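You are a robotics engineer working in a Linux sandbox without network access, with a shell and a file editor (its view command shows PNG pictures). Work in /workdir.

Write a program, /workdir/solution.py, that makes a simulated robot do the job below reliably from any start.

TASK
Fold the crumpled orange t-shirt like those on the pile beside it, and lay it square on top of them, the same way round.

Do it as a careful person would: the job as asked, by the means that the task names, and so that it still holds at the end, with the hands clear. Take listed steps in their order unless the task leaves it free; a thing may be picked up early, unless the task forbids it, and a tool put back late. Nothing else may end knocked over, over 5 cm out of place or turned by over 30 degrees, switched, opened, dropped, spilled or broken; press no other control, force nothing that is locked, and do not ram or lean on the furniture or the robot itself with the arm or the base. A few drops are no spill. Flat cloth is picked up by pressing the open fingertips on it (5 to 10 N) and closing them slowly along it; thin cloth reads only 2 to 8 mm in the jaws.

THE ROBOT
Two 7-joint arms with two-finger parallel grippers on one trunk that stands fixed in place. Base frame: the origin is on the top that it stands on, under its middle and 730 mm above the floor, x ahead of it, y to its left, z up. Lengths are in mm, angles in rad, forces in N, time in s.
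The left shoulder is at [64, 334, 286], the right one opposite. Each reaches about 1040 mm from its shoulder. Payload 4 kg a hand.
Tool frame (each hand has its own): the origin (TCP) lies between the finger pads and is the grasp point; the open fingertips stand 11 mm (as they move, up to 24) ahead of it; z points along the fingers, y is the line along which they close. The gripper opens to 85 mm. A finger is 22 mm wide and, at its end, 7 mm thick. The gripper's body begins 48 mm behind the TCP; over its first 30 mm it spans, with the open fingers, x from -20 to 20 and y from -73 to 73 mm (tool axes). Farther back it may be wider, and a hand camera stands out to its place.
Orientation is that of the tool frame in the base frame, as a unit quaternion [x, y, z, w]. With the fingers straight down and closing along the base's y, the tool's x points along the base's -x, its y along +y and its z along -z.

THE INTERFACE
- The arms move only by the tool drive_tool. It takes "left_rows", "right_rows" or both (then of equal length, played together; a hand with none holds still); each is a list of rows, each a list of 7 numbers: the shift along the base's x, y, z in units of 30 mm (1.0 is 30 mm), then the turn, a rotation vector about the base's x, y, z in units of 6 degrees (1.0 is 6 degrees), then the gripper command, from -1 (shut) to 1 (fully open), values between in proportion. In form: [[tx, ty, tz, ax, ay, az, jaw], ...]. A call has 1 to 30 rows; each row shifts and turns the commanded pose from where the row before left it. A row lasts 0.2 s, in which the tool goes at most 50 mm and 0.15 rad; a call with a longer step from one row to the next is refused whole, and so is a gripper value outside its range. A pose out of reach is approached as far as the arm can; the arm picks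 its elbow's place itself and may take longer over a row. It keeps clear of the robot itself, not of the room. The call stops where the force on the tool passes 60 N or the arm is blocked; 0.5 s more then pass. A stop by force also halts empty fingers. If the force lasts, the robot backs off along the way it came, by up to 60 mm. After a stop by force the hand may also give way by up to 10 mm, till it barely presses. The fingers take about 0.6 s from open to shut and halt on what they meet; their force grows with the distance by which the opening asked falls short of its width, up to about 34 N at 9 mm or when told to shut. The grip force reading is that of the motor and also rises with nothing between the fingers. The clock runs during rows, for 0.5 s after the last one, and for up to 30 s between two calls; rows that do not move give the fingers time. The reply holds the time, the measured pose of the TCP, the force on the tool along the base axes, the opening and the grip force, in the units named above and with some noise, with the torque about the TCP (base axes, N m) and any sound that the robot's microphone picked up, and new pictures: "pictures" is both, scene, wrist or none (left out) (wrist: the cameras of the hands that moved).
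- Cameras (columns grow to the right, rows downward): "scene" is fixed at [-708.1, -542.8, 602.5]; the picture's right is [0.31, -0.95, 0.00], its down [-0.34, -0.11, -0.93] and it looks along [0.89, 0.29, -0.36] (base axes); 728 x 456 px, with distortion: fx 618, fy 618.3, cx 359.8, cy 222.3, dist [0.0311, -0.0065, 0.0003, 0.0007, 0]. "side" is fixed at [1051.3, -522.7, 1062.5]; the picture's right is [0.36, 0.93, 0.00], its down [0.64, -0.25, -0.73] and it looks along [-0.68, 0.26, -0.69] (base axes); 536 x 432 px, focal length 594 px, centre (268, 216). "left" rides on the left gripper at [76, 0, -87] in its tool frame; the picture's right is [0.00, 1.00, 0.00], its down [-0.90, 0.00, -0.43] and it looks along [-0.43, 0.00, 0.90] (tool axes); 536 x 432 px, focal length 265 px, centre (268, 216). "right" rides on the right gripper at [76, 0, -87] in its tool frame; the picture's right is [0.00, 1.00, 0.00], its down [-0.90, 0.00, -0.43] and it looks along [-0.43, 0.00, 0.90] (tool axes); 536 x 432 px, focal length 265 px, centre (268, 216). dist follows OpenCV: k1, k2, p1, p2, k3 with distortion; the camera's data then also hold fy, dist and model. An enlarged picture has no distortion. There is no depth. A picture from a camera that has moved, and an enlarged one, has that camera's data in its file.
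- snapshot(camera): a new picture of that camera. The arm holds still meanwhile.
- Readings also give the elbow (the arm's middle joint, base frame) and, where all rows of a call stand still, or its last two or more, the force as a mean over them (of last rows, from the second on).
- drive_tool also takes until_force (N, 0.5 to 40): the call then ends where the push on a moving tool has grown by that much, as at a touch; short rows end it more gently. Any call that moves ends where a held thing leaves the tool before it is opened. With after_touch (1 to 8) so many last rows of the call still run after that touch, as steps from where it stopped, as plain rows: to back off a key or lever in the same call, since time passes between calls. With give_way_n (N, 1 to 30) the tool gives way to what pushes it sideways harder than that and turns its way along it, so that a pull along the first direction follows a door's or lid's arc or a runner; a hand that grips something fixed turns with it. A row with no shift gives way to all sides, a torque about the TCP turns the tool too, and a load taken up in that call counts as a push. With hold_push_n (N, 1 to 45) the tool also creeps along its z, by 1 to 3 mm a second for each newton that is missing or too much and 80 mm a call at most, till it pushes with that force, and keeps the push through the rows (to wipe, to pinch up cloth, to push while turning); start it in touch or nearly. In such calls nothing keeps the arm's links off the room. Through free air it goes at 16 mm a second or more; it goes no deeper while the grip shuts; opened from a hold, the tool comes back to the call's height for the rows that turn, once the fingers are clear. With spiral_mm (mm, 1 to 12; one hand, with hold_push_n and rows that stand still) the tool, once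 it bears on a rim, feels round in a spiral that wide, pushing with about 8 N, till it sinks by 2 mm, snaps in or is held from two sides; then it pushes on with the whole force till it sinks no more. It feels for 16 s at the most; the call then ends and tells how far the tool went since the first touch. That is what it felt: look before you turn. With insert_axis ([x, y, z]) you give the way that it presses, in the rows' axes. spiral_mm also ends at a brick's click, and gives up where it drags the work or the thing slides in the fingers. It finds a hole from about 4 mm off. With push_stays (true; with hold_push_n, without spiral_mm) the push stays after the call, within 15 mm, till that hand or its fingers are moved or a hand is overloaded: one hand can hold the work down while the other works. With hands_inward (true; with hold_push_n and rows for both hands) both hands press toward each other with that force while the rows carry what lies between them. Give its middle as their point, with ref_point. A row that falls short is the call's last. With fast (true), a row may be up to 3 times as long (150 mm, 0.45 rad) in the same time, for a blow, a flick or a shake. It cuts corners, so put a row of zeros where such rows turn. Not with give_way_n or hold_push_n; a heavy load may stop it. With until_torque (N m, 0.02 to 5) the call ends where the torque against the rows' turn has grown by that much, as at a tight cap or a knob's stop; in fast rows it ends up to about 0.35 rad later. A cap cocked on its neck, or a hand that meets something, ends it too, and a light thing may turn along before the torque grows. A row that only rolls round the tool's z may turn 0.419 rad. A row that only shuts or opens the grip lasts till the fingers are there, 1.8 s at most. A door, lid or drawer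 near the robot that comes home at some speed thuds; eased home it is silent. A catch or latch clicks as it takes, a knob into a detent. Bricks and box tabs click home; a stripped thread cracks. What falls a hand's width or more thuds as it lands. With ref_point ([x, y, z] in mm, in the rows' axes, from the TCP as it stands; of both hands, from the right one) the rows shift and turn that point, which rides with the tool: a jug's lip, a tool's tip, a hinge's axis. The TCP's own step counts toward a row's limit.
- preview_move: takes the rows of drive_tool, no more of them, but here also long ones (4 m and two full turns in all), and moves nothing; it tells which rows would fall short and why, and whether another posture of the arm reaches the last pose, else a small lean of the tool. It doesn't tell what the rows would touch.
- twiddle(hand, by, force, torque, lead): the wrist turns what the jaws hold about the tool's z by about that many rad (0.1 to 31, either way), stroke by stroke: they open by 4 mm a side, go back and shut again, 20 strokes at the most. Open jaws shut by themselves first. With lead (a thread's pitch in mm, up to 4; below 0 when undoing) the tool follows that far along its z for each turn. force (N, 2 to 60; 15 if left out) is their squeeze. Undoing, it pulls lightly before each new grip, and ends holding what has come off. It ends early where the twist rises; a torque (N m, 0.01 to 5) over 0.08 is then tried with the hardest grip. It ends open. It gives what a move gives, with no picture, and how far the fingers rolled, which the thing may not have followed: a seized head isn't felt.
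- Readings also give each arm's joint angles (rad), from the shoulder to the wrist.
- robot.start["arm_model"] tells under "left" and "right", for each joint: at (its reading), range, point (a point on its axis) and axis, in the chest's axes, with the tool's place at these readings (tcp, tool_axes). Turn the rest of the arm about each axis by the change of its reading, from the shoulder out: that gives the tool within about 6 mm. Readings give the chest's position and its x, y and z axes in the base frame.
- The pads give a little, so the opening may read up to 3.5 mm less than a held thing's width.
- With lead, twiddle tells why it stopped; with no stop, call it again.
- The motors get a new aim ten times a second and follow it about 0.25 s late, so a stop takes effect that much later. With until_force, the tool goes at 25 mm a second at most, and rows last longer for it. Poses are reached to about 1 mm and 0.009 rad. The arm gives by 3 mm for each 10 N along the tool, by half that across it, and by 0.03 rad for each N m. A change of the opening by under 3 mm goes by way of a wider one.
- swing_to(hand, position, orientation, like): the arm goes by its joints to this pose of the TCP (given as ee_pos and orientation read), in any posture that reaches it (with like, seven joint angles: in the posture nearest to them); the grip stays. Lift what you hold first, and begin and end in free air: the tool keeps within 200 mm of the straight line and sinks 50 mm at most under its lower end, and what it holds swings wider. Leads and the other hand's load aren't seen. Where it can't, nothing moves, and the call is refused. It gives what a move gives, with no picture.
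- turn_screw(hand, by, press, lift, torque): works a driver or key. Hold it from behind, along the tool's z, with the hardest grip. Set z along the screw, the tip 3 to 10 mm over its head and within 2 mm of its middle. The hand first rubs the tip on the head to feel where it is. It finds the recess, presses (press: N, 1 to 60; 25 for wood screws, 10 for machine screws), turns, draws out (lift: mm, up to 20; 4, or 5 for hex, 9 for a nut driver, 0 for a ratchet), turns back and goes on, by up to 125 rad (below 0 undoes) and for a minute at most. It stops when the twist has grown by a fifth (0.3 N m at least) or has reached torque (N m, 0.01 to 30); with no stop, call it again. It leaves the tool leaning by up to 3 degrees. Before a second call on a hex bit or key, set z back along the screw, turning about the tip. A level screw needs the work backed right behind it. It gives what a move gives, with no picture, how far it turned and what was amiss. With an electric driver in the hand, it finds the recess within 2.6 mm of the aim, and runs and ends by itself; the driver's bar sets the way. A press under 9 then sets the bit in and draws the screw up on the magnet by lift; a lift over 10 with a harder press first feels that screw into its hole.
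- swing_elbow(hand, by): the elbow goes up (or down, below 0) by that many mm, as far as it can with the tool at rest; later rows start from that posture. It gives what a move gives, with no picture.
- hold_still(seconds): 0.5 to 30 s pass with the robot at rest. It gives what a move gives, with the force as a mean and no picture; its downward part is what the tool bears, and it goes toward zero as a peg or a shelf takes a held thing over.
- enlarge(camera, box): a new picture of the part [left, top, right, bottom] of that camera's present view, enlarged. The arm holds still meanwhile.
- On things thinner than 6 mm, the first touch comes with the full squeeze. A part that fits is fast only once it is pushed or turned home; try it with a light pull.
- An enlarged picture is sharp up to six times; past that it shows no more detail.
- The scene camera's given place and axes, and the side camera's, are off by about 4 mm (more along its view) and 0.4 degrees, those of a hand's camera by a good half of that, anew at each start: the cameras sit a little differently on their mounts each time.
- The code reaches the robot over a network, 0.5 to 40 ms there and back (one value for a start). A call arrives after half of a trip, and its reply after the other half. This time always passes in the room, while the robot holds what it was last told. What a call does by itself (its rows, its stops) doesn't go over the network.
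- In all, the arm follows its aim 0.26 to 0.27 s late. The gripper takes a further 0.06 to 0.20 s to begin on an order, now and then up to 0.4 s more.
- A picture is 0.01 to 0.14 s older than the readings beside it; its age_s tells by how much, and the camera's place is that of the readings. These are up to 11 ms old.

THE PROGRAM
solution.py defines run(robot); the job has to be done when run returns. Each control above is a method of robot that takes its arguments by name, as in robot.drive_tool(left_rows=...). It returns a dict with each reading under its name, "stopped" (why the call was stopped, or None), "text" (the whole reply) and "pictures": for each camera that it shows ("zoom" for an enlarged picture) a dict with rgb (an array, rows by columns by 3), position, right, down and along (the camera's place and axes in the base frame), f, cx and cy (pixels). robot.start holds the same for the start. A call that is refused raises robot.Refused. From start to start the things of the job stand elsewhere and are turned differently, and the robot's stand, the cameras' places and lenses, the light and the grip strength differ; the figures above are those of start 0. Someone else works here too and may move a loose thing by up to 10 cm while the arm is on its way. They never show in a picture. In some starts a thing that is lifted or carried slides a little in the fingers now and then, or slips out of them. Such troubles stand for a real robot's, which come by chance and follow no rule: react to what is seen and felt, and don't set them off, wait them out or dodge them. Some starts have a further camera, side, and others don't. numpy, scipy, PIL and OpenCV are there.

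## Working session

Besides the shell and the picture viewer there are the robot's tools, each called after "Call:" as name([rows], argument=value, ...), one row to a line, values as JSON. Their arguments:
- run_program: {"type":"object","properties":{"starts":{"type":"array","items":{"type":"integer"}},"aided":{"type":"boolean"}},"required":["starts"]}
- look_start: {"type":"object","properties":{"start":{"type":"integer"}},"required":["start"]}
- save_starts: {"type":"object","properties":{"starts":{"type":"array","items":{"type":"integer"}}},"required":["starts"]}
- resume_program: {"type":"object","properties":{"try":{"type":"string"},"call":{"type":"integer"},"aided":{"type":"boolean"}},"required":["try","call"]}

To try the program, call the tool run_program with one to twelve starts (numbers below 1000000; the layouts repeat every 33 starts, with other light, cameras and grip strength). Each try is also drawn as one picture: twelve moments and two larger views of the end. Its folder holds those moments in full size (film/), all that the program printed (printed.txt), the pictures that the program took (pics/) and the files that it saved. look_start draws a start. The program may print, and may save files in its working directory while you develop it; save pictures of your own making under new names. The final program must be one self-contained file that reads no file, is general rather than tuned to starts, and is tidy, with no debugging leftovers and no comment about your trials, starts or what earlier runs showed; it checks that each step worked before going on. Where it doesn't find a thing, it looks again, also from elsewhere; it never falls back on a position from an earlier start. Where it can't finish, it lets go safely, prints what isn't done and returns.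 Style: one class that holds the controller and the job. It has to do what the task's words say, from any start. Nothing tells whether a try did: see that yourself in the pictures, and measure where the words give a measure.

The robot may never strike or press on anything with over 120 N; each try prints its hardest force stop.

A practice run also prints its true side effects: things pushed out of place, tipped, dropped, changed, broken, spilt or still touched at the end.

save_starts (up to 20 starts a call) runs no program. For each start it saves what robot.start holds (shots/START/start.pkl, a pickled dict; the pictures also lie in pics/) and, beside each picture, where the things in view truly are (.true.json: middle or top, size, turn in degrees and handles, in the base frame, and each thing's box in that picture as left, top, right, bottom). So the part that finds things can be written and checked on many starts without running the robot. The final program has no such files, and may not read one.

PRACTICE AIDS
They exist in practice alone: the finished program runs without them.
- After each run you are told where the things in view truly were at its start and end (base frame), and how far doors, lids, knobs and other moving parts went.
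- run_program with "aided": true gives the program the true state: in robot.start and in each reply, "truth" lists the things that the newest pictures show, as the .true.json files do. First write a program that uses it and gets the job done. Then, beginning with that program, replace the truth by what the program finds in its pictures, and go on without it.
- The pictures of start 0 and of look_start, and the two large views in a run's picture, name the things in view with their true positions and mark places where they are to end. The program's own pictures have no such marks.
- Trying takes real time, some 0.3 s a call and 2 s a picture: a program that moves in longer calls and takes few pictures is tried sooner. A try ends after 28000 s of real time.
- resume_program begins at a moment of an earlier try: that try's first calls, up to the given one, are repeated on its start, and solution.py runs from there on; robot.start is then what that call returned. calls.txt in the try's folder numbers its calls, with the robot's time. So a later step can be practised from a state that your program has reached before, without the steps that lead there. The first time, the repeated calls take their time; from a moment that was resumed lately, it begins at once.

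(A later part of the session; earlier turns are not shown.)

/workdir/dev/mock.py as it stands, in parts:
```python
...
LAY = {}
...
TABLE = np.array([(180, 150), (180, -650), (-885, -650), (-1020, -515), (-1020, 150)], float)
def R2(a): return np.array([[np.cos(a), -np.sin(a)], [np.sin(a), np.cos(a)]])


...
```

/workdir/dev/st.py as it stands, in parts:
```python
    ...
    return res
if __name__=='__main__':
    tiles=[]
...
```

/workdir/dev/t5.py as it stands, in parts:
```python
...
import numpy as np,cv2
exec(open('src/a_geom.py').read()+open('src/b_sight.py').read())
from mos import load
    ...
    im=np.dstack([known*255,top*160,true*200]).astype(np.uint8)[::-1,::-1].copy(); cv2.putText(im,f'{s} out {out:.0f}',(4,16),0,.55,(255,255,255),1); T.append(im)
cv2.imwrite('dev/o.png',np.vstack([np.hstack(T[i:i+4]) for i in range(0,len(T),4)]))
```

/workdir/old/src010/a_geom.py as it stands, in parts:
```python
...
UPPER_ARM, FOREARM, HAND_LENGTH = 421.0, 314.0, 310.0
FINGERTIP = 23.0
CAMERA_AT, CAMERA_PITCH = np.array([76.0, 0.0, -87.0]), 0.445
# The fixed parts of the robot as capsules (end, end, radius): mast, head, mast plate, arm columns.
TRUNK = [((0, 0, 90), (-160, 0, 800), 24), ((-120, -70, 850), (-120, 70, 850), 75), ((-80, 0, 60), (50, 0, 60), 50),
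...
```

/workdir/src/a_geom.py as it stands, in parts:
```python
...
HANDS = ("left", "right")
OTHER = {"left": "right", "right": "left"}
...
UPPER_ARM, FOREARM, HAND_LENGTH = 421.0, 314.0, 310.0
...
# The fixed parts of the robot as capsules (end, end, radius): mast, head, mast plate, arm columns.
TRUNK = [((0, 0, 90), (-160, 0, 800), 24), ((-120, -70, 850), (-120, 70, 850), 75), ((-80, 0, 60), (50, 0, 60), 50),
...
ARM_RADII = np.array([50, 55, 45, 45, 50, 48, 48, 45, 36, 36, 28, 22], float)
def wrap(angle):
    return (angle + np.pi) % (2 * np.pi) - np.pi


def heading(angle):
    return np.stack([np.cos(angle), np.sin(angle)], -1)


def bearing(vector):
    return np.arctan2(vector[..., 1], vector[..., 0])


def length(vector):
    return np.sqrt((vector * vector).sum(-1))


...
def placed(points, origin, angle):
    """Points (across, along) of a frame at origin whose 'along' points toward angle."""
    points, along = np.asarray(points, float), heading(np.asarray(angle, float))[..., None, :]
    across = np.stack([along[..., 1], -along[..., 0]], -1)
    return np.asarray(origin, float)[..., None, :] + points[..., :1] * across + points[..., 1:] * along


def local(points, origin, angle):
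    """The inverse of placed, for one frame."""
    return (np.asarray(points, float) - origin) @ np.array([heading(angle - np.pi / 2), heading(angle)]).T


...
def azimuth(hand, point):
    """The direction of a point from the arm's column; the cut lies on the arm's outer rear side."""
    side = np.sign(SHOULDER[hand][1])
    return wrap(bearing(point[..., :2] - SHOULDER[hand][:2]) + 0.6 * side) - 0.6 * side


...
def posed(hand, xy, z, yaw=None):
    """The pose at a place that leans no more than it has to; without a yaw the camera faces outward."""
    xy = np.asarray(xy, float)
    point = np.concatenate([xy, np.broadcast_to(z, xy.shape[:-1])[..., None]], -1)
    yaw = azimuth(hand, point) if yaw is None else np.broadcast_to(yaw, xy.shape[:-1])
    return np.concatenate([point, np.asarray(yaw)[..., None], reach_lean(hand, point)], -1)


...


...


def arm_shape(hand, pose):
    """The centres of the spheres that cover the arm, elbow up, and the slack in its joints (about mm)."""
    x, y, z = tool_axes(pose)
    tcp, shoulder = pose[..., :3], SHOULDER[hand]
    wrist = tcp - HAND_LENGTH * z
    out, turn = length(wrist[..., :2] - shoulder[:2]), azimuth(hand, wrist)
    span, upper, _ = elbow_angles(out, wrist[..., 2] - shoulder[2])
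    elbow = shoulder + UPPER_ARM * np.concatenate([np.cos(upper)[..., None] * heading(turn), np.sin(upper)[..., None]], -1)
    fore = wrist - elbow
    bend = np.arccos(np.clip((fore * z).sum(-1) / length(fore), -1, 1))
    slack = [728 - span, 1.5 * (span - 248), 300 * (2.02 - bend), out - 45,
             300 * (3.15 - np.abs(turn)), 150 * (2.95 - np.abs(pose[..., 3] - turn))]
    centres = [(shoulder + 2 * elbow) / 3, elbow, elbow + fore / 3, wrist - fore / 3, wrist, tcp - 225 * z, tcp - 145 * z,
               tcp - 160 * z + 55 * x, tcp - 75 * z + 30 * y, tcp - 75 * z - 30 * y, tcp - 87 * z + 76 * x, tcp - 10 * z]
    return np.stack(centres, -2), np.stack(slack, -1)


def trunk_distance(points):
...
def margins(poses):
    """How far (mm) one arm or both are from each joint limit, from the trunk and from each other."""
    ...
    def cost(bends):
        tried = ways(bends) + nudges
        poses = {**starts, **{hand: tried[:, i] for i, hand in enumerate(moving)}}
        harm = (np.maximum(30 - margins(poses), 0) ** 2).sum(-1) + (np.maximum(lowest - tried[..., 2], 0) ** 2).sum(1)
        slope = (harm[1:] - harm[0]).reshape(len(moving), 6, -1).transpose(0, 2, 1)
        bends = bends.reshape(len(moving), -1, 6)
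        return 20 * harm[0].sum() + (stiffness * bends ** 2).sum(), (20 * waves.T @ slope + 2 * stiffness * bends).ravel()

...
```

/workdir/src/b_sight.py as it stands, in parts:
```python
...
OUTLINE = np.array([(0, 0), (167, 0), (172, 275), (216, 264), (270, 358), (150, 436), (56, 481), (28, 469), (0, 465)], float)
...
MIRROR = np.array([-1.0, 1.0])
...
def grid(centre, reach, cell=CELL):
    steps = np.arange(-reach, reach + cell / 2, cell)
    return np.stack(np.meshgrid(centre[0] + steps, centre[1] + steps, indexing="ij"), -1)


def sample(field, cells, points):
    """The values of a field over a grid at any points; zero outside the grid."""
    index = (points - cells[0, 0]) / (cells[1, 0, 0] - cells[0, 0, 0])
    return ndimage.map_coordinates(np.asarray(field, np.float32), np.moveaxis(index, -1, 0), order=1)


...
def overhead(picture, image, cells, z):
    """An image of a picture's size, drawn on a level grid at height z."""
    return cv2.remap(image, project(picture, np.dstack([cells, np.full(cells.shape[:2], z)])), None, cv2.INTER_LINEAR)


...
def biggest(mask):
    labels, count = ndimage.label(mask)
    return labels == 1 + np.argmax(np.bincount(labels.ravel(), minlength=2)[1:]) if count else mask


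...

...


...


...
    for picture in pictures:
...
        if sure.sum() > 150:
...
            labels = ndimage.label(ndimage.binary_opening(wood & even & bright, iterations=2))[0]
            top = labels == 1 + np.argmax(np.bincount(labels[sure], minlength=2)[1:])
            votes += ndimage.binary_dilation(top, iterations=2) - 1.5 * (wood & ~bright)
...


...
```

```bash
cd /workdir && mkdir -p old && cp -r src old/src010 && python3 - <<'E'
s=open('src/a_geom.py').read()
s=s.replace('''def arm_shape(hand, pose):''','''def facing(hand, xy, yaw):
    """A yaw, or its opposite where that twists the wrist less."""
    outward = azimuth(hand, np.asarray(xy, float))
    return outward + wrap(2 * (yaw - outward)) / 2


def pinch_pose(hand, xy, yaw, top=0.0):
    """The pose with both fingertips pressed on a level surface, so the hand may lean only along its yaw."""
    pose = posed(hand, xy, top + PINCH_HEIGHT, yaw)
    ahead = heading(pose[..., 3])
    share = (pose[..., 4:] * ahead).sum(-1)
    lean = np.clip(length(pose[..., 4:]) ** 2 * share / (share ** 2 + 1e-3), -0.5, 0.5)[..., None]
    rise = PINCH_HEIGHT * (np.cos(lean) - 1) + 9 * np.abs(np.sin(lean))
    return np.concatenate([pose[..., :2] - 10 * lean * ahead, pose[..., 2:3] + rise, pose[..., 3:4], lean * ahead], -1)


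def arm_shape(hand, pose):''')
s=s.replace("FINGERTIP = 23.0\nCAMERA_AT, CAMERA_PITCH = np.array([76.0, 0.0, -87.0]), 0.445\n","PINCH_HEIGHT, RELEASE_HEIGHT, CAMERA_PITCH = 21.0, 33.0, 0.445\n")
open('src/a_geom.py','w').write(s)

s=open('src/b_sight.py').read()
a=s.index('def cloth_map')
s=s[:a]+'''def layers(picture, cells, z):
    """Which cells of a level grid at height z show cloth, wood and something pale."""
    return np.moveaxis(overhead(picture, picture["materials"], cells, z) > 0.5, -1, 0)


def cloth_map(pictures, cells, z):
    """The cells with cloth on them, those that are bare, and those with print."""
    orange, wood, pale = np.stack([layers(picture, cells, z) for picture in pictures], 1)
    cloth = ndimage.binary_opening(orange.any(0) & ~wood.any(0))
    holes = ndimage.binary_fill_holes(ndimage.binary_closing(cloth, iterations=2))
    printed = ndimage.binary_erosion(holes, iterations=3) & (pale & ~orange).any(0)
    return holes, wood.any(0) & ~holes, printed


def table_map(pictures, cells):
    """The table: the hull of the even, bright wood that reaches out from under the robot."""
    under = (np.abs(cells[..., 0] - 70) < 80) & (np.abs(cells[..., 1]) < 280)
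    votes = np.zeros(under.shape)
    for picture in pictures:
        wood, light = layers(picture, cells, 0)[1], overhead(picture, picture["light"], cells, 0)
        sure = wood & (under | ndimage.binary_erosion(votes > 0, iterations=8))
        if sure.sum() > 150:
            bright = light > np.median(light[sure]) - 0.45
            even = ndimage.morphological_gradient(light, 3) < 0.13
            labels = ndimage.label(ndimage.binary_opening(wood & even & bright, iterations=2))[0]
            top = labels == 1 + np.argmax(np.bincount(labels[sure], minlength=2)[1:])
            votes += ndimage.binary_dilation(top, iterations=2) - 1.5 * (wood & ~bright)
    seen = np.argwhere(biggest(ndimage.binary_opening(votes > 0, iterations=2) | under))
    return cv2.fillConvexPoly(np.zeros(under.shape, np.uint8), cv2.convexHull(seen[:, ::-1].astype(np.int32)), 1) > 0


def depth_inside(mask, cell):
    return cell * (ndimage.distance_transform_edt(mask) - ndimage.distance_transform_edt(~mask))
'''
open('src/b_sight.py','w').write(s)
E
cat > dev/t6.py <<'E'
# feasibility of the sites with the true maps
import sys,time; sys.path.insert(0,'dev')
import numpy as np,cv2,json,glob
exec(open('src/a_geom.py').read()+open('src/b_sight.py').read())
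from mock import LAY,R2,TABLE
TIP_HOLD,HEM_HOLD,SH=np.array([-256.,351]),np.array([122.,18]),np.array([104.,438])
class W:
    def __init__(s,st):
        x,y,a=LAY[st]; a=np.radians(a); s.P=(TABLE-(x,y))@R2(a); s.cells=grid((300,0),900,5.)
        top=cv2.fillConvexPoly(np.zeros(s.cells.shape[:2],np.uint8),np.round((s.P-s.cells[0,0])[:,::-1]/5).astype(np.int32),1)>0
        s.inside=depth_inside(top,5); s.pile=(np.zeros(2)-(x,y))@R2(a); s.pa=np.pi-a; s.h=62
        q=np.abs(local(s.cells,s.pile,s.pa))-[107,122]; s.off_pile=length(np.maximum(q,0))+np.minimum(q.max(-1),0)
        s.off_trunk=trunk_distance(np.dstack([s.cells,0*s.inside+60]))
    def room(s,hand,pose):
        c=arm_shape(hand,pose)[0][...,4:,:]; r=ARM_RADII[4:]; above=c[...,2]-r
        return np.concatenate([np.maximum(sample(s.inside,s.cells,c[...,:2])+40-r,above-220),np.maximum(sample(s.off_pile,s.cells,c[...,:2])-r,above-s.h+15)],-1)
    def slack(s,poses): return np.concatenate([margins(poses)]+[s.room(h,p) for h,p in poses.items()],-1)
    def site(s,spots,moments):
        def floor(o,a):
            p=placed(spots[:,:2],o,a)
            return np.concatenate([sample(s.inside,s.cells,p)+spots[:,2],sample(s.off_pile,s.cells,p)+spots[:,3],sample(s.off_trunk,s.cells,p)],-1)
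        def harm(m): return (np.maximum(40-m,0)**2).sum(-1)+(np.maximum(10-m,0)**2).sum(-1)*10
        o=s.cells[::6,::6][(s.inside[::6,::6]>-10)&(s.cells[::6,::6,0]>40)]; a=np.arange(-np.pi,np.pi,.17)
        tries=np.column_stack([np.repeat(o,len(a),0),np.tile(a,len(o))])
        for stage in range(3):
            f=floor(tries[:,:2],tries[:,2]); cost=harm(f); worst=f.min(-1)
            keep=np.argsort(cost)[:max(3000,(cost<cost.min()+3000).sum())]; tries,cost,worst=tries[keep],cost[keep],worst[keep]; fw=worst.copy(); aw=worst*0+99
            for m in moments:
                poses={}
                for h,(x,y,z,turn) in m.items():
                    xy=placed([(x,y)],tries[:,:2],tries[:,2])[:,0]; yaw=facing(h,xy,tries[:,2]+turn)
                    poses[h]=posed(h,xy,z,yaw) if z else pinch_pose(h,xy,yaw)
                sl=s.slack(poses); cost=cost+harm(sl)+sum(3000*length(p[:,4:])**2 for p in poses.values()); aw=np.minimum(aw,sl.min(-1))
                keep=np.argsort(cost)[:max(1500,len(cost)//3)]; tries,cost,fw,aw=tries[keep],cost[keep],fw[keep],aw[keep]
            i=np.argmin(cost); best=(tries[i],cost[i],fw[i],aw[i])
            g=np.stack(np.meshgrid(*[np.arange(-3,4)]*3),-1).reshape(-1,3)*[10,10,.05]/(1+1.5*stage); tries=best[0]+g
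        return best
def stages(hem,col,plus):
    e=TIP_HOLD-HEM_HOLD; ang=bearing(e); mid=(TIP_HOLD+HEM_HOLD)/2; L=lambda p: local(np.array(p,float),mid,ang)
    flap=np.vstack([OUTLINE[1:],OUTLINE[-2:3:-1]*MIRROR]); flap=np.vstack([flap,[(168,140),(0,300),(0,130),(-130,240),(70,220)]])
    D=np.vstack([np.column_stack([L(flap),np.full(len(flap),90),np.full(len(flap),40)]),[[*L(SH),-10,-10]]])
    sx,sy=L(SH)
    Dm=[{hem:(0,-235,33,0),col:(0,235,33,0)},{hem:(0,-235,33,0),col:(sx,sy,0,np.pi/2-ang)},{hem:(380,-235,400,0),col:(380,235,400,0)}]
    S=np.array([(x,y,45,10) for x in (-214,-107,0) for y in (-228,-110,10,130,240)],float)
    Sm=[{plus:(-14,9,0,np.pi/2),OTHER[plus]:(-200,9,0,np.pi/2)},{hem:(0,-205,33,0),col:(0,205,33,0)},{hem:(-214,-205,225,0),col:(-214,205,225,0)},{hem:(-35,-205,410,0),col:(-35,205,410,0)}]
    T=np.array([(x,y,10,10) for x,y in [(0,-70),(-70,0),(70,0),(-80,130),(80,130),(-60,250),(60,250)]],float)
    Tm=[{hem:(-30,30,0,-.85),col:(0,370,310,0)},{hem:(50,-20,0,-.85)},{col:(0,0,615,0)}]
    return dict(T=(T,Tm),D=(D,Dm),S=(S,Sm))
if __name__=='__main__':
  tiles=[]
  for st in map(int,sys.argv[1:]):
    w=W(st)
    for col in HANDS:
        hem=OTHER[col]; t=time.time(); res={k:w.site(*v) for k,v in stages(hem,col,'left').items()}
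        print(st,col,'picks',' | '.join(f'{k} {r[0][:2].round()} {np.degrees(r[0][2]):.0f} cost {r[1]:.0f} floor {r[2]:.0f} arm {r[3]:.0f}' for k,r in res.items()),f'{time.time()-t:.1f}s')
        px=lambda q:(np.stack([650-q[...,1],1000-q[...,0]],-1)/4).astype(np.int32); im=np.zeros((300,325,3),np.uint8); cv2.fillPoly(im,[px(w.P)],(70,90,110))
        cv2.fillPoly(im,[px(placed([(-107,-122),(107,-122),(107,122),(-107,122)],w.pile,w.pa))],(30,60,150))
        for c in ((60,330),(60,-330),(0,0),(40,0)): cv2.circle(im,tuple(map(int,px(np.array(c,float)))),12,(230,230,230),-1)
        for (k,(sp,m)),c in zip(stages(hem,col,'left').items(),((255,255,0),(0,255,0),(0,160,255))):
            r=res[k][0]; cv2.polylines(im,[cv2.convexHull(px(placed(sp[:,:2],r[:2],r[2])))],True,c,1)
            for h,v in m[1 if k=='S' else 0].items(): cv2.putText(im,h[0],tuple(map(int,px(placed([v[:2]],r[:2],r[2])[0]))),0,.45,c)
        cv2.putText(im,f'{st} {col}',(4,16),0,.55,(255,255,255),1); tiles.append(im)
  while len(tiles)%6: tiles.append(0*tiles[0])
  cv2.imwrite('dev/o.png',np.vstack([np.hstack(tiles[i:i+6]) for i in range(0,len(tiles),6)]))
E
python3 dev/t6.py 2 4 11 0 17 24 27 3 29 1 23 7
```

```text
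2 left picks T [290. -16.] -144 cost 512 floor 42 arm 39 | D [140. -36.] 33 cost 1841 floor 28 arm 25 | S [ 414. -130.] 89 cost 873 floor 36 arm 23 0.4s
2 right picks T [316. -76.] -100 cost 463 floor 82 arm 52 | D [ 402. -136.] -100 cost 3135 floor 16 arm 19 | S [ 194. -134.] -95 cost 1048 floor 58 arm 32 0.4s
4 left picks T [230.   4.] 11 cost 466 floor 40 arm 42 | D [ 280. -240.] 154 cost 535 floor 35 arm 38 | S [ 480. -146.] 87 cost 1 floor 45 arm 39 0.5s
4 right picks T [316. -76.] -82 cost 463 floor 88 arm 52 | D [ 456. -144.] -107 cost 603 floor 44 arm 25 | S [ 290. -140.] -94 cost 136 floor 60 arm 37 0.5s
11 left picks T [236.  16.] 86 cost 463 floor 67 arm 52 | D [230. -94.] 110 cost 356 floor 41 arm 37 | S [ 480. -146.] 87 cost 1 floor 51 arm 39 0.5s
11 right picks T [316. -76.] -102 cost 463 floor 87 arm 52 | D [ 492. -156.] -121 cost 0 floor 73 arm 41 | S [ 272. -102.] -61 cost 2 floor 40 arm 40 0.5s
0 left picks T [310. 166.] -181 cost 507 floor 39 arm 40 | D [ 60. -22.] 46 cost 1851 floor 13 arm 42 | S [334. -70.] 100 cost 18378 floor 6 arm -11 0.4s
0 right picks T [236. -76.] -91 cost 498 floor 39 arm 40 | D [116. 390.] -34 cost 2222 floor 13 arm 18 | S [110. -64.] -88 cost 13616 floor 1 arm -3 0.4s
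17 left picks T [316.  76.] 161 cost 463 floor 49 arm 52 | D [ 64. -14.] 49 cost 700 floor 31 arm 33 | S [350.   4.] 86 cost 1413 floor 34 arm 13 0.5s
17 right picks T [238. -68.] -97 cost 489 floor 40 arm 44 | D [410. -84.] -92 cost 1694 floor 20 arm 12 | S [ 156. -234.] -91 cost 2147 floor 23 arm 10 0.4s
24 left picks T [270. 200.] -177 cost 580 floor 40 arm 42 | D [ 18. 142.] -180 cost 4161 floor 30 arm 25 | S [ 26. 220.] -46 cost 24326 floor 5 arm -15 0.4s
24 right picks T [ 140. -130.] -163 cost 568 floor 39 arm 39 | D [122. 386.] -35 cost 2339 floor 17 arm 18 | S [ 34. 200.] 29 cost 16239 floor -5 arm 5 0.4s
27 left picks T [340. 130.] -183 cost 467 floor 41 arm 44 | D [78.  4.] 130 cost 1566 floor 18 arm 36 | S [336.  36.] 90 cost 4729 floor 15 arm 8 0.4s
27 right picks T [236. -72.] -96 cost 496 floor 40 arm 38 | D [116. 390.] -34 cost 2222 floor 13 arm 18 | S [130.  74.] -93 cost 5240 floor 12 arm 13 0.4s
3 left picks T [316.  76.] 105 cost 463 floor 87 arm 52 | D [ 160. -320.] 128 cost 5 floor 41 arm 39 | S [476.   0.] 90 cost 1 floor 90 arm 39 0.8s
3 right picks T [316. -76.] -54 cost 463 floor 150 arm 52 | D [490. -96.] -110 cost 0 floor 76 arm 49 | S [ 300. -180.] -61 cost 0 floor 79 arm 49 0.8s
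29 left picks T [314.  74.] 100 cost 463 floor 42 arm 52 | D [ 160. -320.] 128 cost 5 floor 41 arm 39 | S [464. -70.] 93 cost 1 floor 52 arm 39 0.6s
29 right picks T [316. -76.] -92 cost 463 floor 134 arm 52 | D [ 478. -152.] -116 cost 0 floor 78 arm 42 | S [ 254. -246.] -49 cost 0 floor 41 arm 41 0.6s
1 left picks T [316.  76.] 73 cost 463 floor 171 arm 52 | D [190. 296.] 34 cost 49 floor 38 arm 39 | S [420. 142.] 70 cost 0 floor 42 arm 57 0.6s
1 right picks T [314. -74.] -161 cost 463 floor 51 arm 52 | D [500. 180.] -105 cost 0 floor 86 arm 41 | S [316. 158.] -115 cost 1 floor 56 arm 39 0.7s
23 left picks T [316.  76.] 78 cost 463 floor 132 arm 52 | D [190. 296.] 34 cost 49 floor 38 arm 39 | S [420. 102.] 68 cost 0 floor 41 arm 60 0.5s
23 right picks T [314. -74.] -161 cost 463 floor 51 arm 52 | D [456.  48.] -123 cost 0 floor 62 arm 41 | S [316. 158.] -115 cost 1 floor 56 arm 39 0.5s
7 left picks T [316.  76.] 78 cost 463 floor 67 arm 52 | D [ 160. -320.] 128 cost 5 floor 41 arm 39 | S [414.  -6.] 97 cost 1 floor 102 arm 39 0.6s
7 right picks T [316. -76.] -67 cost 463 floor 44 arm 52 | D [444. -52.] -89 cost 604 floor 35 arm 22 | S [ 204. -330.] -77 cost 3 floor 83 arm 39 0.6s
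```

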